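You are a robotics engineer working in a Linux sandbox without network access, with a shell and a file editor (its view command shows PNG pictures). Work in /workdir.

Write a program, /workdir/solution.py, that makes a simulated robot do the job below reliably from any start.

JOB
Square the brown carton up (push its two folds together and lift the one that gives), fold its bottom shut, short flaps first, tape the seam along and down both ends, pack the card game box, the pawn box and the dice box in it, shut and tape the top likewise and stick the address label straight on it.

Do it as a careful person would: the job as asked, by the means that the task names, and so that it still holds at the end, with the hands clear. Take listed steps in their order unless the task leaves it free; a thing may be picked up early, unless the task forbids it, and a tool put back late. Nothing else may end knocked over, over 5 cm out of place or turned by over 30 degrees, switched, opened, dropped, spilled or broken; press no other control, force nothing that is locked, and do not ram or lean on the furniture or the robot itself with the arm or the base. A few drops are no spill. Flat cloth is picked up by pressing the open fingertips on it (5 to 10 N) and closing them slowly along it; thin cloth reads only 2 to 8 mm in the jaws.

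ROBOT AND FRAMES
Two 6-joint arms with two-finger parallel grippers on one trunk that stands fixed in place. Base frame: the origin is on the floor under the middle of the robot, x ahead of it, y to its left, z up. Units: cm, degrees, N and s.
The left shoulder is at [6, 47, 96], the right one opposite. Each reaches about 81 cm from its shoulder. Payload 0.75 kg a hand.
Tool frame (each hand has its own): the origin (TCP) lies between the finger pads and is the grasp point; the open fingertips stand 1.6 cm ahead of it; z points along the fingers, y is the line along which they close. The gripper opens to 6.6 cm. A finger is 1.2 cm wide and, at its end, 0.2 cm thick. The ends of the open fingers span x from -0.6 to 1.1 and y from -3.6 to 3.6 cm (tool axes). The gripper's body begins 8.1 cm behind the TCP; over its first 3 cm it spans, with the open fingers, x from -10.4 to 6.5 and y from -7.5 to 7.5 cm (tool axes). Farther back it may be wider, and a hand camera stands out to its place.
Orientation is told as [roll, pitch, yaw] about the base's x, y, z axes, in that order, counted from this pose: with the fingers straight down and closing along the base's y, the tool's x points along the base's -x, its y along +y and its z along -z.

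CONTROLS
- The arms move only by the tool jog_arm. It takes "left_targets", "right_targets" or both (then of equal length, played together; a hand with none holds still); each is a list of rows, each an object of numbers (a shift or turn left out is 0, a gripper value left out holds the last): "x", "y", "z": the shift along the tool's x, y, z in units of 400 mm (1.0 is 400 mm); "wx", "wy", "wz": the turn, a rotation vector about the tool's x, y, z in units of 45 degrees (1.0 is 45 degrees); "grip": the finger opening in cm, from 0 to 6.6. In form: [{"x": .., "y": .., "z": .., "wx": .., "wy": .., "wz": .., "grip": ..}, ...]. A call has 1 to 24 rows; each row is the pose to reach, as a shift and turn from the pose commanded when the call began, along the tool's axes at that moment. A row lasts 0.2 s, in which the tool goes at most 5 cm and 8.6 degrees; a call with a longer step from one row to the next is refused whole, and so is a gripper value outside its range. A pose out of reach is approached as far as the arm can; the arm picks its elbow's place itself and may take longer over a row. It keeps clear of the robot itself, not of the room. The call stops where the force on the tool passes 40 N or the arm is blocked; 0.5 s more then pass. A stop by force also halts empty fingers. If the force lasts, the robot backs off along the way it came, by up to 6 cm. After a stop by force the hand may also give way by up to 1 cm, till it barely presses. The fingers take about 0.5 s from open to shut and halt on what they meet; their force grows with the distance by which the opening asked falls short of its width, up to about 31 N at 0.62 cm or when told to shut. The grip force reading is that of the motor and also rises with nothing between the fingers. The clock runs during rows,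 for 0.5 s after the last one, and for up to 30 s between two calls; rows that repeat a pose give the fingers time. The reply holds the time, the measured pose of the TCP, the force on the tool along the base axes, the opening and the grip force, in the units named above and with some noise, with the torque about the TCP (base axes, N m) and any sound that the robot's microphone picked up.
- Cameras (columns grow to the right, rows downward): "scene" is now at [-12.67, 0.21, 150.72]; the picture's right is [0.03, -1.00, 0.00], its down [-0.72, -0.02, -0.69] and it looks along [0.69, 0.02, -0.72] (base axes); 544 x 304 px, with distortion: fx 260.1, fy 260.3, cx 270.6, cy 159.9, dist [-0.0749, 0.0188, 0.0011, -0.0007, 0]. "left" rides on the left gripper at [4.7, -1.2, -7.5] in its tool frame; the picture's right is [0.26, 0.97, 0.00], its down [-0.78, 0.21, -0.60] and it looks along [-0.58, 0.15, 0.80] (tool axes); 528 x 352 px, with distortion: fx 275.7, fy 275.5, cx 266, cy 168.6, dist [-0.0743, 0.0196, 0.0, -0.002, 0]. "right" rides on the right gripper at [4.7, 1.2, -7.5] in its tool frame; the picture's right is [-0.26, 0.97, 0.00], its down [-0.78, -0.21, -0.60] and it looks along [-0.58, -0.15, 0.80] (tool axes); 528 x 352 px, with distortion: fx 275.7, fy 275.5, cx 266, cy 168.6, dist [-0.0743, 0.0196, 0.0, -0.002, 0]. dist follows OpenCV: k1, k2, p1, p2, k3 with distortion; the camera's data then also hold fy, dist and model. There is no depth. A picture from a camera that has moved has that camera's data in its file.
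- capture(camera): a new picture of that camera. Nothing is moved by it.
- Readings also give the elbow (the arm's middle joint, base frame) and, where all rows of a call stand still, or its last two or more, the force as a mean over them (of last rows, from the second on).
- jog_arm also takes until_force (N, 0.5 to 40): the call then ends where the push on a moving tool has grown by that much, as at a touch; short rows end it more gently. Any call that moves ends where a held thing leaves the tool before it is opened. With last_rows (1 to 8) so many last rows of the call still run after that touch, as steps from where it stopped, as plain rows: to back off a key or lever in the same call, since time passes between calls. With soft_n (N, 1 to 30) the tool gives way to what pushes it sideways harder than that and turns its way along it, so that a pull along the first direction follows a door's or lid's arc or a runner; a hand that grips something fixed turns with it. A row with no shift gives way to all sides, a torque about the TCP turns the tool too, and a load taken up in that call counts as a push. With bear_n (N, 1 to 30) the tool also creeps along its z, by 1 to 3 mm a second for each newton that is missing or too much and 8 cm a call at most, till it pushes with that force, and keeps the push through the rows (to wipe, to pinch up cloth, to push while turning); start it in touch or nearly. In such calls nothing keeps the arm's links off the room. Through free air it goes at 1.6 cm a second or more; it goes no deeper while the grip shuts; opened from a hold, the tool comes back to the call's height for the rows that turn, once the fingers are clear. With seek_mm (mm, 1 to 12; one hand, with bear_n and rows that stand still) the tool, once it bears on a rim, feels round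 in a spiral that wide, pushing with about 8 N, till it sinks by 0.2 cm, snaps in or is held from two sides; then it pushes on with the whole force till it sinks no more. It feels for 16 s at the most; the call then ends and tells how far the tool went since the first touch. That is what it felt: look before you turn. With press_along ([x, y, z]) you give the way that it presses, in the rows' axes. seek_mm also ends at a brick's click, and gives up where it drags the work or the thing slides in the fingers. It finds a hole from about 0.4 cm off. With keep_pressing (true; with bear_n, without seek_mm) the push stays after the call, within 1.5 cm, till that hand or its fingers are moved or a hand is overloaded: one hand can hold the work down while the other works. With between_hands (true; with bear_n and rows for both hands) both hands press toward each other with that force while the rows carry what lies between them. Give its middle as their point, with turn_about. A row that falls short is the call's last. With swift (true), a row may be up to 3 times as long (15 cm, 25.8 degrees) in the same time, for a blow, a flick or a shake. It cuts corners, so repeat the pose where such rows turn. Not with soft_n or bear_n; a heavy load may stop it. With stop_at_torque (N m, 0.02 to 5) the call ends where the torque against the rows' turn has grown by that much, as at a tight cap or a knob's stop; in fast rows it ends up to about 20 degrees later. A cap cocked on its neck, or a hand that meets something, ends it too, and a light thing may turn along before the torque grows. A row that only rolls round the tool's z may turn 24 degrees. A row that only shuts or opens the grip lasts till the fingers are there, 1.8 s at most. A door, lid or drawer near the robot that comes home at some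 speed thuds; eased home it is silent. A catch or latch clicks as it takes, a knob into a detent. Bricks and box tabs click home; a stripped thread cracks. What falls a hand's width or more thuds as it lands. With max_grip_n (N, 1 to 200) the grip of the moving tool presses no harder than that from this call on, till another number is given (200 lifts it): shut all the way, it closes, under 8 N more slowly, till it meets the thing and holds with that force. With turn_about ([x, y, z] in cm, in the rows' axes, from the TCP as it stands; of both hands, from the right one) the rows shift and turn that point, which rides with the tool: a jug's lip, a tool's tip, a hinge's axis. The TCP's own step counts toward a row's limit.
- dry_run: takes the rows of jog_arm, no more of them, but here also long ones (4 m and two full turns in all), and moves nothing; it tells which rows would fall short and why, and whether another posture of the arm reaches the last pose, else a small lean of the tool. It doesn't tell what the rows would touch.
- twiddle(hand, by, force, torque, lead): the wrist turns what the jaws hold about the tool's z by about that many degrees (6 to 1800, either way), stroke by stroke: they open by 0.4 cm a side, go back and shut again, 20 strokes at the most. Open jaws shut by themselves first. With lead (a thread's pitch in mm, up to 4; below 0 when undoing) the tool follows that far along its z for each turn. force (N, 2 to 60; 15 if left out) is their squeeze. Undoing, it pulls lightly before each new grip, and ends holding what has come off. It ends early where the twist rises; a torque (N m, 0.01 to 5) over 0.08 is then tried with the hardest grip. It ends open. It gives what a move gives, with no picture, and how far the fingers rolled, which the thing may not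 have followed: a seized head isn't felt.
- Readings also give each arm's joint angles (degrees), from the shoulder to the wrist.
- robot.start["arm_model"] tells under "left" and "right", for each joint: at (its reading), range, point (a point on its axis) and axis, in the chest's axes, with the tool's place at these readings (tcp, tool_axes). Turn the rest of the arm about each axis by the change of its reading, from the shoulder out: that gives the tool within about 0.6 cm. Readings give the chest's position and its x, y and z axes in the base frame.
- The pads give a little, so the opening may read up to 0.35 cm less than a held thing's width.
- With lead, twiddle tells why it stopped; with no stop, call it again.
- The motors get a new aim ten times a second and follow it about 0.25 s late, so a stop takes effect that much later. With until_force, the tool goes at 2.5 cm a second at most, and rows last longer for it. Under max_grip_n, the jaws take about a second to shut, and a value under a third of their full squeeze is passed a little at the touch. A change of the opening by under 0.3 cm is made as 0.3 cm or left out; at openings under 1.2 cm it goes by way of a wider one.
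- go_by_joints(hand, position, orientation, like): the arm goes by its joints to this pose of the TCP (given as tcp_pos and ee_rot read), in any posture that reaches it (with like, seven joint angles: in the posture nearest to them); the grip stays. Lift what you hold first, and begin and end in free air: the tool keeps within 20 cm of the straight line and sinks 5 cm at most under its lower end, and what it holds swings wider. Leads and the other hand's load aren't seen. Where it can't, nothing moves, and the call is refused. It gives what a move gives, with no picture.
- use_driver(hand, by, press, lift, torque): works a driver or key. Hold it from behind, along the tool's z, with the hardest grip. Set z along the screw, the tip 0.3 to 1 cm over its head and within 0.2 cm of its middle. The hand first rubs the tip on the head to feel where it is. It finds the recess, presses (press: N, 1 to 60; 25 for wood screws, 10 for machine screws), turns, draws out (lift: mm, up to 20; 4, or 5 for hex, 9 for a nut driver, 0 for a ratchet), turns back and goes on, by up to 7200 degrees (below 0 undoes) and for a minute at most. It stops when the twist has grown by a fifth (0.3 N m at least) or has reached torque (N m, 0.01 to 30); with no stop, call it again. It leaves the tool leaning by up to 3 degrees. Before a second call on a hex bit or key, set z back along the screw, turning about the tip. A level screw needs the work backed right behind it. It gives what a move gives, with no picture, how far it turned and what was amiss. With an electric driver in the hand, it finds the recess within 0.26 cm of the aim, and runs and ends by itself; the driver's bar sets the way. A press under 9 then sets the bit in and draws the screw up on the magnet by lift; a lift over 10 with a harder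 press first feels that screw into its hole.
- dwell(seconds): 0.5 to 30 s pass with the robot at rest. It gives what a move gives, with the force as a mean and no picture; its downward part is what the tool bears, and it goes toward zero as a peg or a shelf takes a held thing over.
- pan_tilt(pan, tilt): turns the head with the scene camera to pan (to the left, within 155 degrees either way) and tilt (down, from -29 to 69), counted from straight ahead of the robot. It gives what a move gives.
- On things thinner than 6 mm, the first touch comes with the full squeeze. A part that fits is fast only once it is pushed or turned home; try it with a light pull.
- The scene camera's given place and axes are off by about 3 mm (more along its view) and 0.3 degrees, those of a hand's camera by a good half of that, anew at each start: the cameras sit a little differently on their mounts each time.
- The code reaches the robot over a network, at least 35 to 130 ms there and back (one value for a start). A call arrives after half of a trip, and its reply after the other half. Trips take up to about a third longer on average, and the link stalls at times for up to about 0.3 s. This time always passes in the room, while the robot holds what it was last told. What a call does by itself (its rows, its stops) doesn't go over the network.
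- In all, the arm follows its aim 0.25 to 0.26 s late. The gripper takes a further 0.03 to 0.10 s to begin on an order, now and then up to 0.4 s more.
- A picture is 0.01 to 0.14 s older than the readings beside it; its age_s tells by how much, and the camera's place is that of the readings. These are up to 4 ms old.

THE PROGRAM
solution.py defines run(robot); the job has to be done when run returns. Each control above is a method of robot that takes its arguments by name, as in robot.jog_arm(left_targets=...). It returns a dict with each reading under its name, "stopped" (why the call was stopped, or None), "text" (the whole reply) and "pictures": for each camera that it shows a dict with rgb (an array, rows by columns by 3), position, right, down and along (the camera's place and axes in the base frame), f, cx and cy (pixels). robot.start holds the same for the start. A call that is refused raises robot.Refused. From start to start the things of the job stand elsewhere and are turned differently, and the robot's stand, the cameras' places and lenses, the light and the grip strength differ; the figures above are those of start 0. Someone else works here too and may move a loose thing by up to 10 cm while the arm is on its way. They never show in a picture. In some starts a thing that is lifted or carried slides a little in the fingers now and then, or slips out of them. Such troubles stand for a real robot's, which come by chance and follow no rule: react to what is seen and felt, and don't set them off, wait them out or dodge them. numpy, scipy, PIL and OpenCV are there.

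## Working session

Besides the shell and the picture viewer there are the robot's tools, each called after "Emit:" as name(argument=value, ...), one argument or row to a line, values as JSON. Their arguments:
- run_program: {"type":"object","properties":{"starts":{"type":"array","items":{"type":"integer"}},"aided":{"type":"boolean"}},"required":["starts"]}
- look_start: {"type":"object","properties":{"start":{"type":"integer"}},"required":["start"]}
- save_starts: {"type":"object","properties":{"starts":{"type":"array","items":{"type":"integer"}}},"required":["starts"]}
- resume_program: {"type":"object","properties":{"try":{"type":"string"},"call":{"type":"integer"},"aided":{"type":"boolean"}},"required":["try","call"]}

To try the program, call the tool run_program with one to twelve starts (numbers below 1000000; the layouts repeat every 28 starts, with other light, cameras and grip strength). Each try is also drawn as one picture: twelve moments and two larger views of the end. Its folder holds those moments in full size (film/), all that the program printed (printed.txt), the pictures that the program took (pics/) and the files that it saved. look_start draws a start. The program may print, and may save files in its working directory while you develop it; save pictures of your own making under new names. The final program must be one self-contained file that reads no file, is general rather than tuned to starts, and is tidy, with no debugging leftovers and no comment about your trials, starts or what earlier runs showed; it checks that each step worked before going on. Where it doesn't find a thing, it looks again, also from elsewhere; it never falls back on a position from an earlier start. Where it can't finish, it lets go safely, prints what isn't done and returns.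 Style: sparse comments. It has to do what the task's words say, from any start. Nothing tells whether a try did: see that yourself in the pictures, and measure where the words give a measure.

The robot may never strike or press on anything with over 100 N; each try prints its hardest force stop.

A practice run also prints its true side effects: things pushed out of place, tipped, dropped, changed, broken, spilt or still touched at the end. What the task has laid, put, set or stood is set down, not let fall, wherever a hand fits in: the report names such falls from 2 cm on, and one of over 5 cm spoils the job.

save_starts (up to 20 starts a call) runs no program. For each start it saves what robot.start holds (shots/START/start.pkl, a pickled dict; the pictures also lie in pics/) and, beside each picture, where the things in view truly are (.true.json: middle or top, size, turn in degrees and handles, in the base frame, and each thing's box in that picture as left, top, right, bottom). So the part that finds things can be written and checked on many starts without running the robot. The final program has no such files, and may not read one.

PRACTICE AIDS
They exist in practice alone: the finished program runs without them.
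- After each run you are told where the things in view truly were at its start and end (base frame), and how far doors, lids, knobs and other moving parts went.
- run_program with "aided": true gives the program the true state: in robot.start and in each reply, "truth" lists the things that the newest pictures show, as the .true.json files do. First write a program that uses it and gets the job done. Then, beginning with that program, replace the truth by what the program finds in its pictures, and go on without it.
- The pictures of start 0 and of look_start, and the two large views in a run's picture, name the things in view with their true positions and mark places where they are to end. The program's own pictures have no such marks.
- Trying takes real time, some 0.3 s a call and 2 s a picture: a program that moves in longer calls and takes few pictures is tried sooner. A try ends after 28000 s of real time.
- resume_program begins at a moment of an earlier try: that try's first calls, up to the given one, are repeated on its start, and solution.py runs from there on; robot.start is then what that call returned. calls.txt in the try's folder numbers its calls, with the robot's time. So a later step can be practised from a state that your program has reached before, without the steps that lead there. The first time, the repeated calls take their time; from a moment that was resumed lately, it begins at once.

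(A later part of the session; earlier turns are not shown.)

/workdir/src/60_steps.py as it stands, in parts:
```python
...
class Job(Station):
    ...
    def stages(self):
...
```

```bash
cd /workdir && cat src/45_tape.py
```

```text
# The gun's frame: the origin in the roller, x from the handle to the roller, y toward the roll.
GUN_TILT, GUN_PIVOT = 45, vec(-19.3, 3.35, 0)
GUN_OUTLINE = np.array([(x, y, z) for x, y in ((1, -1), (0, 3), (-7, 10), (-14, 10), (-12, 0.5)) for z in (-2.9, 2.7)]
                       + [(-29.5, 3.35, 0)])
WALL_ROLL, TOP_ROLL = 12.6, 1.5


def gun_grip(tilt):
    """The tool in the gun's frame once the gun has swung by this angle in the fingers."""
    return tip((-18.7, 3.35, -1.7), turn(180 * Z) @ DOWN).turned(-tilt * Y, vec(-18.7, 0, -1.3))


GUN_GRIP = gun_grip(GUN_TILT + 2)


def tipped(gun, angle):
    """The tool's pose when it has raised the lying gun about its nose by this angle."""
    return gun.turned(gun.R @ Y * angle, gun @ vec(1.0, -0.5, -2.9)) @ gun_grip(angle)


def gun_at(x, z, slope, y=0.0):
    """The gun in the frame on the carton's top, whose x runs along the seam away from the robot."""
    axes = np.column_stack([vec(cosd(slope), 0, -sind(slope)), vec(sind(slope), 0, cosd(slope)), -Y])
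    return Pose((x, y, z), axes)


class Strip:
    """Lays tape with the held gun; the rip of the roll tells that it sticks."""

    def __init__(self, body, top):
        self.body, self.arm, self.top = body, body.right, top
        self.skew = self.slide = self.aside = self.lean = 0.0
        self.forces = {'far': 4.8, 'top': 4.8, 'near': 5.4}

    def held(self, skew):
        return GUN_GRIP.turned(-Z * skew, GUN_PIVOT).shifted(-X * self.slide)

    def roller(self, skew=None):
        return (self.top.inv() @ self.arm.pose @ self.held(self.skew if skew is None else skew).inv()).p

    def go(self, x, z, slope, push=np.zeros(3), speed=4):
        self.arm.contact = self.held(self.skew).inv().p
        pose = self.top @ gun_at(x, z, slope, self.aside + self.lean) @ self.held(self.skew)
        self.body.move(self.arm, pose, speed=speed, push={self.arm: self.top.R @ push})
        TR(self, push) #dev

    @staticmethod
    def place(face, along):
        """Where the roller stands on this face, the gun's slope there, and the face's normal."""
        if face == 'top':
            return along, TOP_ROLL, 73 + 0.7 * along, Z
        return (WALL_ROLL, along, 95, X) if face == 'far' else (-WALL_ROLL, along, 24, -X)

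    def hover(self, face, along, gap, speed=4):
        x, z, slope, normal = self.place(face, along)
        self.skew = self.lean = 0.0
        self.go(x + gap * normal[0], z + gap * normal[2], slope, speed=speed)

    def press(self, face, along, force):
        """Rolls there under this force, and learns from the touch how the gun has given way in the fingers."""
        x, z, slope, normal = self.place(face, along)
        self.go(x, z, slope, -force * normal)
        if face == 'far':
            self.skew = min(np.arange(-3, 16, 0.25), key=lambda skew: abs(self.roller(skew)[0] - x))
        else:
            self.slide = np.clip(self.slide + (self.roller() - (x, 0, z)) @ normal, -2, 2)
        self.lean = np.clip(self.lean + 0.6 * (self.aside - self.roller()[1]), -0.6, 0.6)

    def land(self, face, along):
        self.hover(face, along, 0.6)
        self.body.settle(self.arm)
        self.press(face, along, 3)
        self.press(face, along, self.forces[face])

    def roll(self, face, behind, along):
        """Rolls on to this place and tells whether tape has come, if need be under more force."""
        if behind != along:
            if face == 'top':
                self.body.heard('rip')
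            self.press(face, along, self.forces[face])
        if self.body.heard('rip'):
            return True
        for force in np.arange(self.forces[face] + 0.8, 6.5, 0.8):
            self.press(face, along, force)
            if self.body.heard('rip'):
                self.forces[face] = force
                return True
        return False

    def stick(self, face, behind, along):
        """Lays the tape up to this place; where none comes, the roller is off the seam and tries to either side."""
        middle, first = self.aside, behind == along
        for shift in (0, -0.9, 0.9, -1.9, 1.9):
            if shift:
                self.hover(face, along, 1.0)
                self.aside = middle + shift
                self.hover(face, behind, 1.0)
                self.land(face, behind)
            if self.roll(face, behind, along):
                self.aside += 0.4 * first * np.sign(shift)
                return
        raise Failed('the tape has not stuck all along')

    def run(self, face, stations, halfway=None):
        self.body.heard('rip')
        self.land(face, stations[0])
        for k, along in enumerate(stations):
            self.stick(face, stations[max(k - 1, 0)], along)
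            if k == 2 and halfway:
                halfway()
        P(face, f'f{self.forces[face]:.1f} sk{self.skew:.0f} sl{self.slide:.1f} y{self.aside:.1f}', *ROLL); ROLL.clear() #dev
        self.hover(face, stations[-1], 1.2)

    def leave(self):
        """Takes the gun from wherever it is to the carton's right."""
        gun = self.top.inv() @ self.arm.goal @ GUN_GRIP.inv()
        out = gun.shifted(X * np.sign(gun.p[0]) * 2 * (gun.p[2] < 1 and abs(gun.p[0]) > 11))
        up = out.shifted(Z * max(0, 4 - gun.p[2]))
        aside = gun_at(0.7 * gun.p[0], 6, 75, -22)
        self.body.move(self.arm, *(self.top @ pose @ GUN_GRIP for pose in (out, up, aside)), speed=12)
```

Emit:
run_program(
  starts=[20,21,22,23,24,25,26,27],
)

```text
start 20: the program ran to its end; ended at 973 s after 581 calls; force stops 0; side effects: none; picture: runs/105_start20/film.png
truly, at the start (base frame, cm): brown carton middle [42.4, -11.9, 76.1], turned -91.0 degrees; card game box middle [33.2, 4.9, 77.0], turned 79.0 degrees; brown carton inside top [38.0, -11.8, 84.2], turned -91.0 degrees; pawn box middle [44.9, 19.5, 77.4], turned 17.0 degrees; dice box middle [33.2, 13.9, 76.9], turned -122.0 degrees; address label middle [54.0, 15.3, 83.4], turned -91.0 degrees; brown carton front bottom flap middle [33.3, -11.7, 76.1], turned to 0.0 degrees (shut 90.0, open 0.0); brown carton left bottom flap middle [33.7, -8.7, 76.7], turned to 0.0 degrees (shut 90.0, open 0.0); brown carton back bottom flap middle [33.0, -27.7, 77.0], turned to 0.0 degrees (shut 90.0, open 0.0); brown carton left wall middle [42.5, -8.9, 76.7], turned to 2.0 degrees (shut 90.0, open 0.0); brown carton back wall middle [42.1, -27.9, 77.0], turned to 178.0 degrees (shut 90.0, open 0.0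); packing board middle [44.3, -20.0, 75.4], turned -91.0 degrees; brown carton front top flap middle [51.6, -12.1, 76.1], turned to 0.0 degrees (shut 90.0, open 0.0); brown carton left top flap middle [51.2, -9.1, 76.7], turned to 0.0 degrees (shut 90.0, open 0.0); brown carton back top flap middle [51.2, -28.1, 77.0], turned to 0.0 degrees (shut 90.0, open 0.0); label feeder middle [56.6, 15.3, 79.6], turned -91.0 degrees
truly, at the end (base frame, cm): brown carton middle [38.4, -19.4, 81.1], turned 146.0 degrees; address label middle [45.5, -9.2, 86.4], turned -123.0 degrees; blue tape gun middle [43.8, -51.8, 78.8], turned 10.0 degrees
truly, parts that move: brown carton front bottom flap turns from 90 (shut) to 0 (open) degrees: 0 at the start, 0 to 90.4 on the way, 90.1 at the end; brown carton left bottom flap turns from 90 (shut) to 0 (open) degrees: 0 at the start, 0 to 158.3 on the way, 89.8 at the end; brown carton back bottom flap turns from 90 (shut) to 0 (open) degrees: 0 at the start, -2.4 to 90.5 on the way, 90.1 at the end; brown carton left wall turns from 90 (shut) to 0 (open) degrees: 2 at the start, 2 to 135 on the way, 92.1 at the end; brown carton back wall turns from 90 (shut) to 0 (open) degrees: 178 at the start, 45 to 178 on the way, 87.9 at the end; brown carton front top flap turns from 90 (shut) to 0 (open) degrees: 0 at the start, -4.7 to 90.5 on the way, 90.3 at the end; brown carton left top flap turns from 90 (shut) to 0 (open) degrees: 0 at the start, 0 to 157.3 on the way, 95.5 at the end; brown carton back top flap turns from 90 (shut) to 0 (open) degrees: 0 at the start, -1.9 to 90.4 on the way, 90.4 at the end
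the pawn box has moved; trying again
the pawn box has moved; trying again
The carton is packed, taped and labelled.

start 21: the program ran to its end; ended at 1012 s after 599 calls; force stops 4, the hardest at 59 N; side effects: none; picture: runs/105_start21/film.png
truly, at the start (base frame, cm): brown carton middle [45.2, -17.6, 76.1], turned -91.0 degrees; card game box middle [33.6, -0.2, 77.0], turned -147.0 degrees; brown carton inside top [40.8, -17.5, 84.2], turned -91.0 degrees; pawn box middle [47.5, 6.5, 77.4], turned -8.0 degrees; dice box middle [31.3, 9.9, 76.9], turned -162.0 degrees; address label middle [56.7, 9.7, 83.4], turned -91.0 degrees; brown carton back bottom flap middle [35.8, -33.4, 77.0], turned to 0.0 degrees (shut 90.0, open 0.0); brown carton back wall middle [44.9, -33.6, 77.0], turned to 178.0 degrees (shut 90.0, open 0.0); packing board middle [47.1, -25.6, 75.4], turned -91.0 degrees; brown carton front bottom flap middle [36.1, -17.4, 76.1], turned to 0.0 degrees (shut 90.0, open 0.0); brown carton left bottom flap middle [36.5, -14.4, 76.7], turned to 0.0 degrees (shut 90.0, open 0.0); brown carton back top flap middle [54.0, -33.7, 77.0], turned to 0.0 degrees (shut 90.0, open 0.0); brown carton left wall middle [45.3, -14.6, 76.7], turned to 2.0 degrees (shut 90.0, open 0.0); label feeder middle [59.3, 9.7, 79.6], turned -91.0 degrees; brown carton front top flap middle [54.3, -17.7, 76.1], turned to 0.0 degrees (shut 90.0, open 0.0); brown carton left top flap middle [54.0, -14.7, 76.7], turned to 0.0 degrees (shut 90.0, open 0.0)
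truly, at the end (base frame, cm): brown carton middle [38.4, -21.0, 81.1], turned 149.0 degrees; address label middle [52.7, 8.9, 81.3], turned -91.0 degrees; blue tape gun middle [46.4, -57.1, 78.8], turned 10.0 degrees; brown carton front top flap middle [40.5, -17.5, 86.2], turned to 90.4 degrees (shut 90.0, open 0.0)
truly, parts that move: brown carton back bottom flap turns from 90 (shut) to 0 (open) degrees: 0 at the start, -2.4 to 90.5 on the way, 90 at the end; brown carton back wall turns from 90 (shut) to 0 (open) degrees: 178 at the start, 45 to 178 on the way, 88 at the end; brown carton front bottom flap turns from 90 (shut) to 0 (open) degrees: 0 at the start, 0 to 90.5 on the way, 90 at the end; brown carton left bottom flap turns from 90 (shut) to 0 (open) degrees: 0 at the start, 0 to 159.7 on the way, 89.8 at the end; brown carton back top flap turns from 90 (shut) to 0 (open) degrees: 0 at the start, -1.5 to 90.4 on the way, 90.4 at the end; brown carton left wall turns from 90 (shut) to 0 (open) degrees: 2 at the start, 2 to 135 on the way, 92 at the end; brown carton front top flap turns from 90 (shut) to 0 (open) degrees: 0 at the start, -4.2 to 90.4 on the way, 90.4 at the end; brown carton left top flap turns from 90 (shut) to 0 (open) degrees: 0 at the start, 0 to 156.6 on the way, 95.1 at the end
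a finger has landed on the pawn box; trying again
stopped in row 3 (left hand): the force on the tool passed its limit at 44 N (the readings are from after the stop); the commanded pose is now the measured one; trying again
stopped in row 1 (left hand): the force on the tool passed its limit at 51 N (the readings are from after the stop); the commanded pose is now the measured one; trying again
stopped in row 1 (left hand): the force on the tool passed its limit at 59 N (the readings are from after the stop); the commanded pose is now the measured one; trying again
stopped in row 3 (left hand): the force on the tool passed its limit at 54 N (the readings are from after the stop); the commanded pose is now the measured one; trying again
the label was not found; trying again
the label was not found; trying again
the label was not found; trying again
Stopped: the label was not found. Not done: sticking the label on.

start 22: the program ran to its end; ended at 937 s after 529 calls; force stops 0; side effects: none; picture: runs/105_start22/film.png
truly, at the start (base frame, cm): brown carton middle [45.3, -20.7, 76.1], turned -95.0 degrees; card game box middle [35.1, -1.1, 77.0], turned -75.0 degrees; brown carton inside top [40.8, -20.3, 84.2], turned -95.0 degrees; pawn box middle [49.9, 12.8, 77.4], turned -98.0 degrees; dice box middle [36.8, 7.5, 76.9], turned -173.0 degrees; address label middle [58.8, 5.6, 83.4], turned -95.0 degrees; brown carton left bottom flap middle [36.8, -16.9, 76.7], turned to 0.0 degrees (shut 90.0, open 0.0); brown carton front bottom flap middle [36.2, -19.9, 76.1], turned to 0.0 degrees (shut 90.0, open 0.0); brown carton left wall middle [45.5, -17.7, 76.7], turned to 2.0 degrees (shut 90.0, open 0.0); label feeder middle [61.3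, 5.4, 79.6], turned -95.0 degrees; brown carton back bottom flap middle [34.7, -35.8, 77.0], turned to 0.0 degrees (shut 90.0, open 0.0); packing board middle [46.5, -28.9, 75.4], turned -95.0 degrees; brown carton back wall middle [43.8, -36.7, 77.0], turned to 178.0 degrees (shut 90.0, open 0.0); brown carton left top flap middle [54.2, -18.5, 76.7], turned to 0.0 degrees (shut 90.0, open 0.0); brown carton front top flap middle [54.4, -21.6, 76.1], turned to 0.0 degrees (shut 90.0, open 0.0); brown carton back top flap middle [52.9, -37.5, 77.0], turned to 0.0 degrees (shut 90.0, open 0.0)
truly, at the end (base frame, cm): brown carton middle [38.0, -20.5, 81.1], turned 146.0 degrees; address label middle [44.7, -10.5, 86.4], turned -124.0 degrees; blue tape gun middle [43.6, -60.3, 78.8], turned 4.0 degrees; brown carton front top flap middle [40.2, -17.2, 86.2], turned to 90.3 degrees (shut 90.0, open 0.0)
truly, parts that move: brown carton left bottom flap turns from 90 (shut) to 0 (open) degrees: 0 at the start, 0 to 156.8 on the way, 89.8 at the end; brown carton front bottom flap turns from 90 (shut) to 0 (open) degrees: 0 at the start, 0 to 90.4 on the way, 90.1 at the end; brown carton left wall turns from 90 (shut) to 0 (open) degrees: 2 at the start, 2 to 135 on the way, 92.1 at the end; brown carton back bottom flap turns from 90 (shut) to 0 (open) degrees: 0 at the start, -2.4 to 90.4 on the way, 90.1 at the end; brown carton back wall turns from 90 (shut) to 0 (open) degrees: 178 at the start, 45 to 178 on the way, 87.9 at the end; brown carton left top flap turns from 90 (shut) to 0 (open) degrees: 0 at the start, 0 to 157 on the way, 95.3 at the end; brown carton front top flap turns from 90 (shut) to 0 (open) degrees: 0 at the start, -4.8 to 90.4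 on the way, 90.3 at the end; brown carton back top flap turns from 90 (shut) to 0 (open) degrees: 0 at the start, -0.9 to 90.4 on the way, 90.4 at the end
The carton is packed, taped and labelled.

start 23: the program ran to its end; ended at 162 s after 71 calls; force stops 0; side effects: none; picture: runs/105_start23/film.png
truly, at the start (base frame, cm): brown carton middle [45.1, -18.6, 76.1], turned -94.0 degrees; card game box middle [34.5, -2.3, 77.0], turned 79.0 degrees; brown carton inside top [40.7, -18.3, 84.2], turned -94.0 degrees; pawn box middle [44.4, -0.3, 77.4], turned -12.0 degrees; dice box middle [33.1, 14.9, 76.9], turned -70.0 degrees; address label middle [57.9, 8.2, 83.4], turned -94.0 degrees; brown carton left bottom flap middle [36.6, -15.0, 76.7], turned to 0.0 degrees (shut 90.0, open 0.0); brown carton left wall middle [45.3, -15.6, 76.7], turned to 2.0 degrees (shut 90.0, open 0.0); brown carton front bottom flap middle [36.0, -18.0, 76.1], turned to 0.0 degrees (shut 90.0, open 0.0); label feeder middle [60.5, 8.0, 79.6], turned -94.0 degrees; brown carton left top flap middle [54.1, -16.1, 76.7], turned to 0.0 degrees (shut 90.0, open 0.0); brown carton back bottom flap middle [35.0, -33.9, 77.0], turned to 0.0 degrees (shut 90.0, open 0.0); brown carton front top flap middle [54.3, -19.2, 76.1], turned to 0.0 degrees (shut 90.0, open 0.0); packing board middle [46.6, -26.7, 75.4], turned -94.0 degrees; brown carton back wall middle [44.1, -34.5, 77.0], turned to 178.0 degrees (shut 90.0, open 0.0); brown carton back top flap middle [53.2, -35.1, 77.0], turned to 0.0 degrees (shut 90.0, open 0.0)
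truly, at the end (base frame, cm): brown carton middle [49.5, -17.2, 89.0], turned 119.0 degrees; card game box middle [34.5, -2.3, 77.0], turned 79.0 degrees; brown carton inside top [42.4, -21.2, 93.5], turned 119.0 degrees; pawn box middle [44.6, 0.2, 77.4], turned -12.0 degrees; dice box middle [33.1, 14.9, 76.9], turned -70.0 degrees; address label middle [57.9, 8.2, 83.4], turned -94.0 degrees; brown carton back bottom flap middle [34.2, -22.9, 98.2], turned to 0.2 degrees (shut 90.0, open 0.0); brown carton left bottom flap middle [47.2, -29.7, 97.8], turned to 1.3 degrees (shut 90.0, open 0.0); brown carton back wall middle [34.2, -22.9, 89.0], turned to 99.1 degrees (shut 90.0, open 0.0); blue tape gun middle [44.0, -58.2, 78.8], turned 6.0 degrees; brown carton left wall middle [47.3, -29.8, 89.0], turned to 80.9 degrees (shut 90.0, open 0.0); brown carton back top flap middle [34.1, -22.9, 79.9], turned to -0.2 degrees (shut 90.0, open 0.0); brown carton left top flap middle [47.3, -29.8, 80.3], turned to 0.0 degrees (shut 90.0, open 0.0); brown carton front bottom flap middle [49.4, -17.2, 98.2], turned to 0.7 degrees (shut 90.0, open 0.0); brown carton right bottom flap middle [36.4, -10.3, 97.8], turned to -0.0 degrees (shut 90.0, open 0.0)
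truly, parts that move: brown carton left bottom flap turns from 90 (shut) to 0 (open) degrees: 0 at the start, 0 to 12.7 on the way, 1.3 at the end; brown carton left wall turns from 90 (shut) to 0 (open) degrees: 2 at the start, 2 to 135 on the way, 80.9 at the end; brown carton front bottom flap turns from 90 (shut) to 0 (open) degrees: 0 at the start, 0 to 0.7 on the way, 0.7 at the end; brown carton left top flap turns from 90 (shut) to 0 (open) degrees: 0 at the start, 0 to 0 on the way, 0 at the end; brown carton back bottom flap turns from 90 (shut) to 0 (open) degrees: 0 at the start, -2.3 to 2 on the way, 0.2 at the end; brown carton front top flap turns from 90 (shut) to 0 (open) degrees: 0 at the start, 0 to 0.3 on the way, 0.3 at the end; brown carton back wall turns from 90 (shut) to 0 (open) degrees: 178 at the start, 45 to 178 on the way, 99.1 at the end; brown carton back top flap turns from 90 (shut) to 0 (open) degrees: 0 at the start, -0.2 to 0 on the way, -0.2 at the end
the left arm has no posture for the work at [ 35.  -8. 105.]; trying again
the left arm has no posture for the work at [ 35.  -8. 105.]; trying again
the left arm has no posture for the work at [ 35.  -8. 105.]; trying again
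Stopped: the left arm has no posture for the work at [ 35.  -8. 105.]. Not done: shutting and taping its bottom, turning it over, packing the card game box, packing the pawn box, packing the dice box, shutting and taping its top, sticking the label on.

start 24: the program ran to its end; ended at 1061 s after 610 calls; force stops 0; side effects: none; picture: runs/105_start24/film.png
truly, at the start (base frame, cm): brown carton middle [45.1, -1.0, 76.1], turned -85.0 degrees; card game box middle [32.4, 18.8, 77.0], turned 33.0 degrees; brown carton inside top [40.7, -1.4, 84.2], turned -85.0 degrees; pawn box middle [41.2, 29.6, 77.4], turned 29.0 degrees; dice box middle [31.1, 30.4, 76.9], turned -106.0 degrees; address label middle [53.7, 27.4, 83.4], turned -85.0 degrees; brown carton left bottom flap middle [36.1, 1.3, 76.7], turned to 0.0 degrees (shut 90.0, open 0.0); brown carton front bottom flap middle [36.0, -1.8, 76.1], turned to 0.0 degrees (shut 90.0, open 0.0); brown carton back bottom flap middle [37.4, -17.7, 77.0], turned to 0.0 degrees (shut 90.0, open 0.0); label feeder middle [56.3, 27.6, 79.6], turned -85.0 degrees; brown carton left wall middle [44.9, 2.0, 76.7], turned to 2.0 degrees (shut 90.0, open 0.0); packing board middle [47.8, -8.8, 75.4], turned -85.0 degrees; brown carton back wall middle [46.5, -16.9, 77.0], turned to 178.0 degrees (shut 90.0, open 0.0); brown carton left top flap middle [53.6, 2.8, 76.7], turned to 0.0 degrees (shut 90.0, open 0.0); brown carton front top flap middle [54.2, -0.2, 76.1], turned to 0.0 degrees (shut 90.0, open 0.0); brown carton back top flap middle [55.6, -16.1, 77.0], turned to 0.0 degrees (shut 90.0, open 0.0)
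truly, at the end (base frame, cm): brown carton middle [38.4, -19.8, 81.1], turned 149.0 degrees; address label middle [44.6, -9.7, 86.4], turned -121.0 degrees; blue tape gun middle [48.9, -40.6, 78.8], turned 16.0 degrees
truly, parts that move: brown carton left bottom flap turns from 90 (shut) to 0 (open) degrees: 0 at the start, 0 to 156.9 on the way, 89.8 at the end; brown carton front bottom flap turns from 90 (shut) to 0 (open) degrees: 0 at the start, 0 to 90.4 on the way, 90 at the end; brown carton back bottom flap turns from 90 (shut) to 0 (open) degrees: 0 at the start, -2.5 to 90.4 on the way, 90.1 at the end; brown carton left wall turns from 90 (shut) to 0 (open) degrees: 2 at the start, 2 to 135 on the way, 92.1 at the end; brown carton back wall turns from 90 (shut) to 0 (open) degrees: 178 at the start, 45 to 178 on the way, 87.9 at the end; brown carton left top flap turns from 90 (shut) to 0 (open) degrees: 0 at the start, 0 to 157.2 on the way, 94.5 at the end; brown carton front top flap turns from 90 (shut) to 0 (open) degrees: 0 at the start, -4.7 to 90.4 on the way, 90.3 at the end; brown carton back top flap turns from 90 (shut) to 0 (open) degrees: 0 at the start, -1.6 to 90.4 on the way, 90.4 at the end
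the card game box slipped out of the fingers; trying again
the pawn box has moved; trying again
the tape gun slipped out of the fingers
The carton is packed, taped and labelled.

start 25: the program ran to its end; ended at 984 s after 562 calls; force stops 0; side effects: none; picture: runs/105_start25/film.png
truly, at the start (base frame, cm): brown carton middle [46.3, -4.4, 76.1], turned -88.0 degrees; card game box middle [36.4, 12.6, 77.0], turned -21.0 degrees; brown carton inside top [41.9, -4.6, 84.2], turned -88.0 degrees; pawn box middle [45.1, 30.1, 77.4], turned 59.0 degrees; dice box middle [36.0, 29.0, 76.9], turned -60.0 degrees; address label middle [56.3, 23.5, 83.4], turned -88.0 degrees; brown carton left bottom flap middle [37.5, -1.7, 76.7], turned to 0.0 degrees (shut 90.0, open 0.0); brown carton front bottom flap middle [37.2, -4.7, 76.1], turned to 0.0 degrees (shut 90.0, open 0.0); brown carton back bottom flap middle [37.7, -20.7, 77.0], turned to 0.0 degrees (shut 90.0, open 0.0); label feeder middle [58.9, 23.6, 79.6], turned -88.0 degrees; brown carton left wall middle [46.2, -1.4, 76.7], turned to 2.0 degrees (shut 90.0, open 0.0); brown carton back wall middle [46.9, -20.4, 77.0], turned to 178.0 degrees (shut 90.0, open 0.0); packing board middle [48.6, -12.3, 75.4], turned -88.0 degrees; brown carton left top flap middle [54.9, -1.1, 76.7], turned to 0.0 degrees (shut 90.0, open 0.0); brown carton front top flap middle [55.4, -4.1, 76.1], turned to 0.0 degrees (shut 90.0, open 0.0); brown carton back top flap middle [56.0, -20.1, 77.0], turned to 0.0 degrees (shut 90.0, open 0.0)
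truly, at the end (base frame, cm): brown carton middle [38.2, -19.7, 81.1], turned 146.0 degrees; address label middle [45.0, -10.0, 86.4], turned -124.0 degrees; blue tape gun middle [49.8, -44.2, 78.8], turned 14.0 degrees
truly, parts that move: brown carton left bottom flap turns from 90 (shut) to 0 (open) degrees: 0 at the start, 0 to 158.3 on the way, 89.8 at the end; brown carton front bottom flap turns from 90 (shut) to 0 (open) degrees: 0 at the start, -0.3 to 90.4 on the way, 90.1 at the end; brown carton back bottom flap turns from 90 (shut) to 0 (open) degrees: 0 at the start, -2.6 to 90.4 on the way, 90.1 at the end; brown carton left wall turns from 90 (shut) to 0 (open) degrees: 2 at the start, 2 to 135 on the way, 92.1 at the end; brown carton back wall turns from 90 (shut) to 0 (open) degrees: 178 at the start, 45 to 178 on the way, 87.9 at the end; brown carton left top flap turns from 90 (shut) to 0 (open) degrees: 0 at the start, 0 to 157.6 on the way, 95.6 at the end; brown carton front top flap turns from 90 (shut) to 0 (open) degrees: 0 at the start, -4.6 to 90.4 on the way, 90.3 at the end; brown carton back top flap turns from 90 (shut) to 0 (open) degrees: 0 at the start, -2.4 to 90.4 on the way, 90.4 at the end
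The carton is packed, taped and labelled.

start 26: the program ran to its end; ended at 1045 s after 601 calls; force stops 0; side effects: none; picture: runs/105_start26/film.png
truly, at the start (base frame, cm): card game box middle [41.7, 6.3, 77.0], turned -52.0 degrees; brown carton inside top [45.1, -18.0, 84.2], turned -95.0 degrees; pawn box middle [52.4, 4.0, 77.4], turned -69.0 degrees; dice box middle [41.6, 16.6, 76.9], turned 115.0 degrees; address label middle [62.8, 8.1, 83.4], turned -95.0 degrees; brown carton back bottom flap middle [39.0, -33.5, 77.0], turned to 0.0 degrees (shut 90.0, open 0.0); brown carton front bottom flap middle [40.4, -17.6, 76.1], turned to 0.0 degrees (shut 90.0, open 0.0); brown carton left bottom flap middle [41.1, -14.6, 76.7], turned to 0.0 degrees (shut 90.0, open 0.0); brown carton back wall middle [48.1, -34.3, 77.0], turned to 178.0 degrees (shut 90.0, open 0.0); brown carton left wall middle [49.8, -15.4, 76.7], turned to 2.0 degrees (shut 90.0, open 0.0); packing board middle [50.8, -26.5, 75.4], turned -95.0 degrees; brown carton back top flap middle [57.2, -35.1, 77.0], turned to 0.0 degrees (shut 90.0, open 0.0); brown carton left top flap middle [58.5, -16.1, 76.7], turned to 0.0 degrees (shut 90.0, open 0.0); brown carton front top flap middle [58.6, -19.2, 76.1], turned to 0.0 degrees (shut 90.0, open 0.0)
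truly, at the end (base frame, cm): brown carton middle [37.6, -18.7, 81.1], turned 143.0 degrees; address label middle [45.2, -9.0, 86.4], turned -127.0 degrees; blue tape gun middle [47.6, -58.3, 78.8], turned 6.0 degrees
truly, parts that move: brown carton back bottom flap turns from 90 (shut) to 0 (open) degrees: 0 at the start, -2.4 to 90.4 on the way, 90.1 at the end; brown carton front bottom flap turns from 90 (shut) to 0 (open) degrees: 0 at the start, 0 to 90.4 on the way, 90.1 at the end; brown carton left bottom flap turns from 90 (shut) to 0 (open) degrees: 0 at the start, 0 to 157.5 on the way, 89.8 at the end; brown carton back wall turns from 90 (shut) to 0 (open) degrees: 178 at the start, 45 to 178 on the way, 87.9 at the end; brown carton left wall turns from 90 (shut) to 0 (open) degrees: 2 at the start, 2 to 135 on the way, 92.1 at the end; brown carton back top flap turns from 90 (shut) to 0 (open) degrees: 0 at the start, -1.8 to 90.4 on the way, 90.4 at the end; brown carton left top flap turns from 90 (shut) to 0 (open) degrees: 0 at the start, 0 to 156 on the way, 94.6 at the end; brown carton front top flap turns from 90 (shut) to 0 (open) degrees: 0 at the start, -4.3 to 90.4 on the way, 90.3 at the end
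the tape gun slipped out of the fingers; trying again
The carton is packed, taped and labelled.

start 27: the program ran to its end; ended at 986 s after 577 calls; force stops 0; side effects: none; picture: runs/105_start27/film.png
truly, at the start (base frame, cm): brown carton middle [41.9, 3.0, 76.1], turned -86.0 degrees; card game box middle [28.7, 24.1, 77.0], turned 118.0 degrees; brown carton inside top [37.5, 2.6, 84.2], turned -86.0 degrees; pawn box middle [41.3, 19.4, 77.4], turned -79.0 degrees; dice box middle [27.8, 33.9, 76.9], turned -31.0 degrees; address label middle [49.8, 30.6, 83.4], turned -82.0 degrees; brown carton left bottom flap middle [33.0, 5.3, 76.7], turned to 0.0 degrees (shut 90.0, open 0.0); brown carton front bottom flap middle [32.8, 2.3, 76.1], turned to 0.0 degrees (shut 90.0, open 0.0); brown carton left wall middle [41.7, 6.0, 76.7], turned to 2.0 degrees (shut 90.0, open 0.0); brown carton back bottom flap middle [34.0, -13.7, 77.0], turned to 0.0 degrees (shut 90.0, open 0.0); packing board middle [45.7, -5.8, 75.4], turned -82.0 degrees; brown carton back wall middle [43.1, -13.0, 77.0], turned to 178.0 degrees (shut 90.0, open 0.0); brown carton left top flap middle [50.4, 6.6, 76.7], turned to 0.0 degrees (shut 90.0, open 0.0); brown carton front top flap middle [51.0, 3.7, 76.1], turned to 0.0 degrees (shut 90.0, open 0.0); label feeder middle [52.4, 31.0, 79.6], turned -82.0 degrees; brown carton back top flap middle [52.2, -12.3, 77.0], turned to 0.0 degrees (shut 90.0, open 0.0)
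truly, at the end (base frame, cm): brown carton middle [37.8, -20.5, 81.1], turned 149.0 degrees; address label middle [44.0, -10.4, 86.4], turned -121.0 degrees; brown carton front top flap middle [39.9, -17.0, 86.2], turned to 90.3 degrees (shut 90.0, open 0.0)
truly, parts that move: brown carton left bottom flap turns from 90 (shut) to 0 (open) degrees: 0 at the start, 0 to 156.7 on the way, 89.8 at the end; brown carton front bottom flap turns from 90 (shut) to 0 (open) degrees: 0 at the start, 0 to 90.3 on the way, 90 at the end; brown carton left wall turns from 90 (shut) to 0 (open) degrees: 2 at the start, 2 to 135 on the way, 92.1 at the end; brown carton back bottom flap turns from 90 (shut) to 0 (open) degrees: 0 at the start, -2.5 to 90.4 on the way, 90 at the end; brown carton back wall turns from 90 (shut) to 0 (open) degrees: 178 at the start, 45 to 178 on the way, 87.9 at the end; brown carton left top flap turns from 90 (shut) to 0 (open) degrees: 0 at the start, 0 to 167.6 on the way, 91.1 at the end; brown carton front top flap turns from 90 (shut) to 0 (open) degrees: 0 at the start, -4.1 to 90.4 on the way, 90.3 at the end; brown carton back top flap turns from 90 (shut) to 0 (open) degrees: 0 at the start, -1.8 to 90.3 on the way, 90.3 at the end
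The carton is packed, taped and labelled.
```

View /workdir/runs/105_start21/film.png

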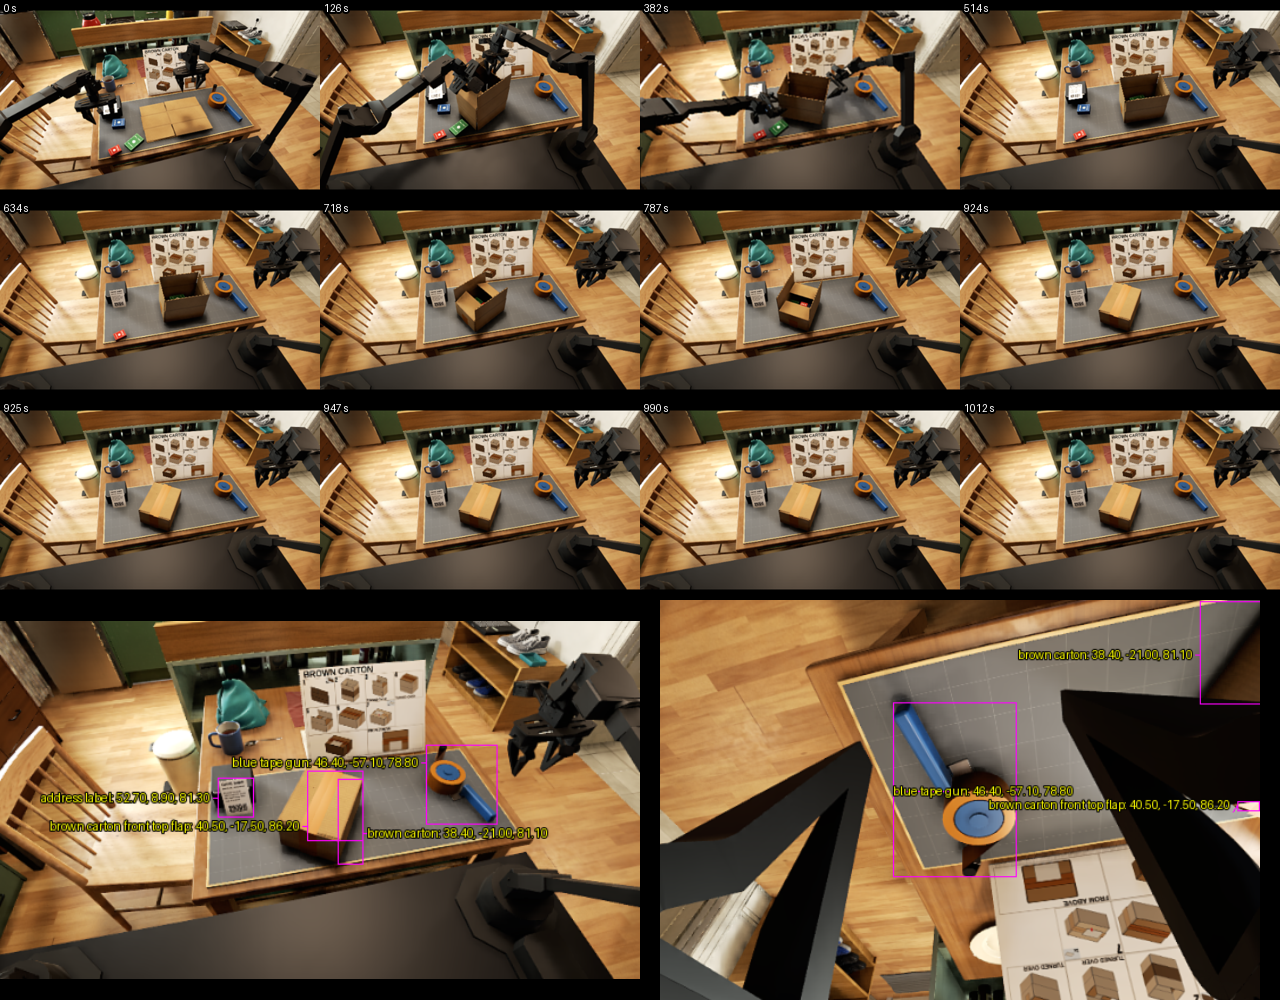

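```bash
cd /workdir; ls runs/105_start21 runs/105_start21/pics | head -20 | tr '\n' ' '; grep -n -i "stop" runs/105_start21/calls.txt | head; sed -n 260,262p runs/105_start21/calls.txt | cut -c1-200; sed -n 1,215p src/60_steps.py
```

```text
runs/105_start21: calls.txt film film.png pics printed.txt solution.py  runs/105_start21/pics: 000_left.json 000_left.png 000_right.json 000_right.png 000_scene.json 000_scene.png 007_scene.json 007_scene.png 009_right.json 009_right.png 010_left.json 260 477.1 s capture
261 477.6 s capture
262 482.3 s jog_arm


# For each box: how high over the board it is let go in the carton, and how far the hand is rolled there.
STOWAGE = {'card game box': (1.3, 9), 'pawn box': (1.3, -9), 'dice box': (4.2, -9)}
LABEL_PLACE = Pose((0, 4.0, CARD / 2))
# The angles through which a short flap is folded, each with the push that it takes inward and downward.
SHORT_FOLD = np.array([(8, 1.5, 0), (20, 3, 0.5), (35, 4, 2), (50, 3.5, 3), (70, 2, 4), (90, 0, 5), (118, -1, 5)])


def lever(angle):
    """How far from its hinge a flap at this angle is pushed."""
    return np.interp(angle, (45, 90), (6.0, 5.2))


def pinch(x, z):
    """The hand that holds the label's free end, in the frame of the label as it lies flat."""
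    return tip((x, 0, z), aim(heading(0, 25), -Z))


PEEL = [pinch(-4.4, 1.1), pinch(-4.2, 2), pinch(-3.4, 4.2), pinch(-2.2, 6.6), pinch(-2.2, 12)]
OVER_LABEL = [tip((x, 0, z), pointing(0, 90)) for x, z in ((3.5, 6), (5, 0), (-5, 0))]


class Job(Station):
    def insist(self, step, sides=(), tries=4):
        """Does a step; where it fails, clears the hands, looks anew and does it again."""
        for attempt in range(tries):
            try:
                if attempt:
                    self.let_go()
                    self.maybe += tuple(self.carton.variants(sides))
                    self.see_carton(sides)
                return step()
            except (Failed, self.robot.Refused) as trouble:
                if attempt == tries - 1:
                    raise
                print(f'{trouble}; trying again')
                TROUBLE(self) #dev

    def closed_in(self, way):
        """How much nearer to each other the hands have come than they were sent, along this way from left to right."""
        return sum(arm.side * (arm.pose.p - arm.goal.p) @ way for arm in self.arms)

    def square_up(self, forces):
        """Pushes the folds together, lifts the right one and bends it on past square, against the spring-back."""
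        left, right = self.arms
        start, first, force = self.carton.base, self.carton.angle if self.carton.angle > 7 else 2, next(forces)
        across = start.R @ Y
        shift = min(max(start.p[1] + 17, 6), (self.board.inv() @ start.p)[1] + 9)

        def base(angle):
            return start.shifted(-across * np.interp(angle, (45, 60, 75, 88), (0, min(shift, 7), min(shift, 12), shift)))

        def stop(angle, lean, off=0.0, up=0.0):
            tilt = np.interp(angle, (15, 45, 60, 75, 88), (22, 28, 35, 40, 44))
            axes = turn(Z * lean[0]) @ turn(-Y * lean[1]) @ aim(heading(-90, 90 - tilt), X)
            touch = vec(-2.5, LONG / 2 + 0.3 + off, 1.1 * sind(tilt) + angle / 90 + up)
            return base(angle) @ tip(touch, axes, (-0.55, 0, 1.6))

        def lift(angle, off=0.0, up=0.0):
            tilt = np.interp(angle, (30, 70, 100, 150), (3.5, 10, 10, 4))
            touch = vec(-2.5, 6.5 - LONG / 2 - WIDE * cosd(angle) - off, 2 * CARD + WIDE * sind(angle) + up)
            return base(angle) @ tip(touch, from_rpy((tilt, 0, 0)), (0, 3.3, 1.6))

        def press(angle, squeeze, up=0.0):
            self.drive({left: [stop(min(angle, 88), lean)], right: [lift(angle, up=up)]}, speed=2 + angle / 20,
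                       push={left: -squeeze * across - 3.5 * Z * (angle < 20), right: squeeze * across})
            if angle in (8, 15): S(left, right); TC(self) #dev
            if self.closed_in(-across) > 2.2:
                raise Failed('the fold slipped off the fingers')

        def stops(lean):
            return [stop(0, lean, -3, 6), stop(0, lean, 1.6, 1), *(stop(angle, lean) for angle in (0, 45, 60, 75, 88)),
                    stop(88, lean, 4, 1), stop(88, lean, 5, 7)]

        lean = min(itertools.product((0, 15, 30), range(0, 31, 5)),
                   key=lambda lean: sum(lean) / 4 + self.effort(left, stops(lean), 'carton', *BOXES))
        P('shift', shift, 'lean', lean) #dev
        self.reach(right, lift(first, 1, 7), [lift(angle) for angle in (first, 45, 90, 135)], grip=6.6)
        self.reach(left, stop(0, lean, -3, 6), stops(lean), grip=0)
        self.watch_carton()
        self.drive({left: [stop(0, lean, -3, 1.1), stop(0, lean, 1.6, 1.1), stop(0, lean, 1.2, 0.3)],
                    right: [lift(first, 1, 3), lift(first, 1, 1), lift(first, 0.8, -0.15)]}, speed=5)
        self.move(left, stop(0, lean, 0.9), speed=2, push={left: -3.5 * Z})
        press(first, force, up=-0.15)
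        for angle, squeeze in ((8, force), (15, force), (30, 9), (45, 7), (60, 5), (75, 4), (88, 4)):
            if angle > first:
                press(angle, squeeze)
        self.expect(Carton.lying(base(88), 100))
        self.drive({left: [stop(88, lean, 4, 1)], right: [lift(100, up=0.4)]}, speed=5, push={right: 2 * across - 8 * Z})
        self.move(left, stop(88, lean, 5, 7))
        self.park(left)
        self.move(right, *(lift(angle, up=0.6) for angle in (110, 120, 128, 136)), speed=6,
                  push={right: 1.5 * across - 6 * Z})
        self.take(self.robot.dwell(seconds=8))
        self.move(right, *(lift(angle, up=0.6) for angle in (120, 105, 95)), speed=8)
        self.move(right, *(lift(angle, up=0.8) for angle in (85, 75)), lift(70, 1, 5), speed=3)
        self.expect(Carton.lying(base(88), 80))
        if self.see_carton().angle < 66:
            raise Failed('the carton has sprung back')

    def stand_up(self, spot):
        """Stands the lying tube on its far end, by the upper long flap of the near one."""
        if self.carton.upright:
            return
        arm, was = self.right, self.carton.other_end()
        goal = Carton.standing(*spot.p[:2], spot.yaw, was.angle)
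        hinge, along, normal = was.flap(RIGHT_SIDE, 0)

        def carried(part, up, nearer):
            tilt = min(90, 126 * part)
            x, y, _ = was.pose.p + (goal.pose.p - was.pose.p) * min(1, 2 * part) - X * nearer * sind(180 * part)
            axes = turn(Z * (spot.yaw - was.pose.yaw) * part) @ was.pose.R @ turn(X * tilt)
            return Pose((x, y, TABLE + (HIGH / 2 + FLAP) * sind(tilt) + (WIDE / 2 + CARD) * cosd(tilt) + up), axes)

        def way(slant, nearer):
            grip = tip(hinge + along * 5.5 + X * sind(slant), aim(X * sind(slant) - along * cosd(slant), -normal))
            stages = (0, 2.5), *((k / 7, 6) for k in range(1, 7)), (1, 2), (1, 0)
            return [*(was.pose @ grip.shifted(along * back) for back in (7, 0)),
                    *(carried(part, up, nearer) @ grip for part, up in stages)]

        poses = arm.easiest(way(slant, nearer) for slant in (10, 20, 0) for nearer in (0, 4, 8))
        self.reach(arm, poses[0], poses[1:], grip=4)
        self.watch_carton()
        self.move(arm, poses[1], speed=6)
        self.seize(arm, 'carton', 0.1, 0.7)
        self.expect(goal, self.carton)
        arm.load = (0.08, 10 * Z)
        self.move(arm, *poses[2:-1], speed=8)
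        arm.load = (0.0, np.zeros(3))
        self.move(arm, poses[-1], speed=3)
        self.release(arm, 4)
        self.move(arm, poses[-1].shifted(5 * Z), speed=8)
        if not self.see_carton().upright:
            raise Failed('the carton has not stayed up')

    def swivel(self, spot, slack=1):
        """Brings the standing carton to the spot and turns it, by the long flap that is easier to hold."""
        arm = self.right

        def way(side, slant):
            hinge, along, _ = was.flap(side, min(was.flaps[side], 46))
            grip = tip(vec(0, *hinge[1:]) + along * 5.5, turn(X * slant) @ aim(-along, Y))
            clear = grip @ Pose(-5 * Z)
            carried = [was.pose.toward(goal.pose, t).shifted(1.5 * Z) @ grip for t in np.linspace(0, 1, 7)]
            poses = arm.either_way([was.pose @ clear, was.pose @ grip, *carried, goal.pose @ grip, goal.pose @ clear])
            return arm.best_track(poses)[1] + 2 * abs(slant) + 20 * (side == LEFT_SIDE), poses

        for _ in range(4):
            was = self.carton
            goal = Carton.standing(*spot.p[:2], spot.yaw, was.angle, was.flaps, was.sealed)
            miss = goal.pose.minus(was.pose)
            if abs(miss[2]) < 5 * slack and np.linalg.norm(miss[3:]) < 1 + slack:
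                return
            poses = min(itertools.starmap(way, itertools.product(LONG_SIDES, (0, 12, 24, -12))), key=lambda way: way[0])[1]
            if abs(poses[1].minus(way(RIGHT_SIDE, 0)[1][1])).max() > 0.01: P('swivel unusual', was.flaps, to_rpy(poses[1].R)) #dev
            opening = 4 if min(was.flaps[2:]) < 35 else 3
            self.reach(arm, poses[0], poses[1:], grip=opening)
            self.watch_carton()
            self.move(arm, poses[1], speed=8)
            self.seize(arm, 'carton', 0.1, 0.7)
            self.expect(goal, *([was] if abs(miss[2]) > 45 else []))
            self.move(arm, *poses[2:-2], speed=8)
            self.move(arm, poses[-2], speed=3)
            self.release(arm, opening)
            self.move(arm, poses[-1], speed=8)
            self.see_carton()
        raise Failed('the carton could not be turned')

    def fold_short_flaps(self):
        """Both at once and with the pads' edges, a little toward the sharp corners, which also squares the tube."""
        self.swivel(self.spot(-60))
        carton, opening, sides = self.carton, 3.6, {self.right: FAR_END, self.left: NEAR_END}
        rest = carton.flaps[:2].copy()

        def hand(arm, angle, off=0.0, up=0.0):
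            squared = Carton(Pose(), np.interp(angle, (0, 30), (carton.angle, 90)))
            (hinge, along, normal), (_, _, slant, outward) = squared.flap(sides[arm], angle), squared.wall(sides[arm])
            dip = np.interp(angle, (0, 20, 35, 50, 70, 90, 130), (55, 70, 73, 67, 57, 55, 63))
            dip = min(dip, 65) if arm is self.left else dip
            touch = hinge + along * lever(angle) + normal * (CARD / 2 + off) + up * Z
            touch += slant * arm.side * np.clip(0.075 * (90 - carton.angle), -1.3, 1.3)
            return carton.pose @ tip(touch, aim(-outward * cosd(dip) - Z * sind(dip), Z), (0, -opening / 2, 1.6))

        def push(arm, angle):
            inward, down = (np.interp(angle, SHORT_FOLD[:, 0], SHORT_FOLD[:, k]) for k in (1, 2))
            return carton.pose.R @ vec(arm.side * inward, 0, -down)

        for arm, side in sides.items():
            way = [hand(arm, angle) for angle in np.maximum(SHORT_FOLD[:, 0], rest[side])]
            self.reach(arm, hand(arm, rest[side], 3, 3), way, grip=opening)
        self.watch_carton()
        self.drive({arm: [hand(arm, rest[side], 1)] for arm, side in sides.items()}, speed=8)
        for angle in SHORT_FOLD[:, 0]:
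            # A flap that is folded already is pressed down first, or the other would push the carton away.
            angles = np.maximum(angle, np.where(rest > 35, 80, rest))
            self.drive({arm: [hand(arm, angles[side])] for arm, side in sides.items()}, speed=4, firm=True,
                       push={arm: push(arm, angles[side]) for arm, side in sides.items()})
            if angle in (50,): TC(self) #dev
            if angle == 35:
                self.carton = Carton(carton.pose, 90, (*angles, *carton.flaps[2:]), carton.sealed)
                if abs(self.watch_carton(slack=3).angle - 90) > 25:
                    raise Failed('the carton is giving way sideways')
        self.drive({arm: [hand(arm, 90), hand(arm, 70), hand(arm, 70, 3, 3)] for arm in sides}, speed=6)
        self.carton.flaps[:2] = 60
        if min(self.see_carton(ENDS).flaps[:2]) < 35:
            raise Failed('a short flap is still up')

    def crease(self, side):
        """Squeezes a short flap against its wall until it stays below the rim."""
        self.swivel(self.spot(-60), 2.2)
        arm, carton = self.right, self.carton
        middle, _, slant, normal = carton.wall(side)

        def hand(up):
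```

```bash
cd /workdir && sed -n '/def choose_grasp\|def grasps\|def pack\|def stow/,$p' src/60_steps.py | head -5; grep -n "    def " src/60_steps.py | tr -s ' ' | cut -d'(' -f1 | grep -v "  def" | tr '\n' ' '; cat exp/full.py; cat > exp/topack.py <<'E'
RESUME = None
def experiment(j):
    for name, stage in list(j.stages().items())[:7]:
        P('STAGE', name); stage()
    P('ALL DONE')
E
cat mk
```

```text
    def pack(self, name):
        """The boxes go side by side and the dice on the pawns, low enough for the short flaps to swing past them."""
        if name in self.things or not self.fallen_in(name):
            self.put_in(name)
        if name == 'card game box':
25: def insist 40: def closed_in 44: def square_up 51: def base 54: def stop 60: def lift 65: def press 72: def stops 102: def stand_up 110: def carried 116: def way 137: def swivel 141: def way 170: def fold_short_flaps 176: def hand 185: def push 209: def crease 215: def hand 231: def fold_long_flaps 237: def folded 241: def hand 247: def push 280: def hold 283: def tidy_gun 287: def way 313: def take_gun 317: def way 323: def easiest 351: def return_gun 362: def lay_tape 363: def make_way 387: def tape 403: def seal 426: def flip 438: def hand 446: def carry 470: def box_grips 486: def pick 500: def out_from_under_label 506: def put 512: def relay_place 531: def draw_nearer 544: def relay 564: def way_in 571: def put_in 595: def enter 604: def push_aside 606: def sweep 607: def down 619: def pack 626: def peel_label 645: def dab 651: def lay_label 671: def label_on_carton 678: def stick_label 695: def close_end 702: def set_up 706: def stages HELP = False; PATIENCE = 10
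def experiment(j):
    for name, stage in j.stages().items(): stage()
    P('ALL DONE')
#!/bin/bash
# mk exp.py [run call]
cd /workdir; { cat src/[1-9]*.py; if [ -n "$2" ]; then echo "RESUME = ('$2', $3)"; else echo "RESUME = None"; fi; cat exp/common.py $1; } > solution.py; python3 -m py_compile solution.py
[ -n "$2" ] && [ -z "$NODRY" ] && python3 dry.py
true
```

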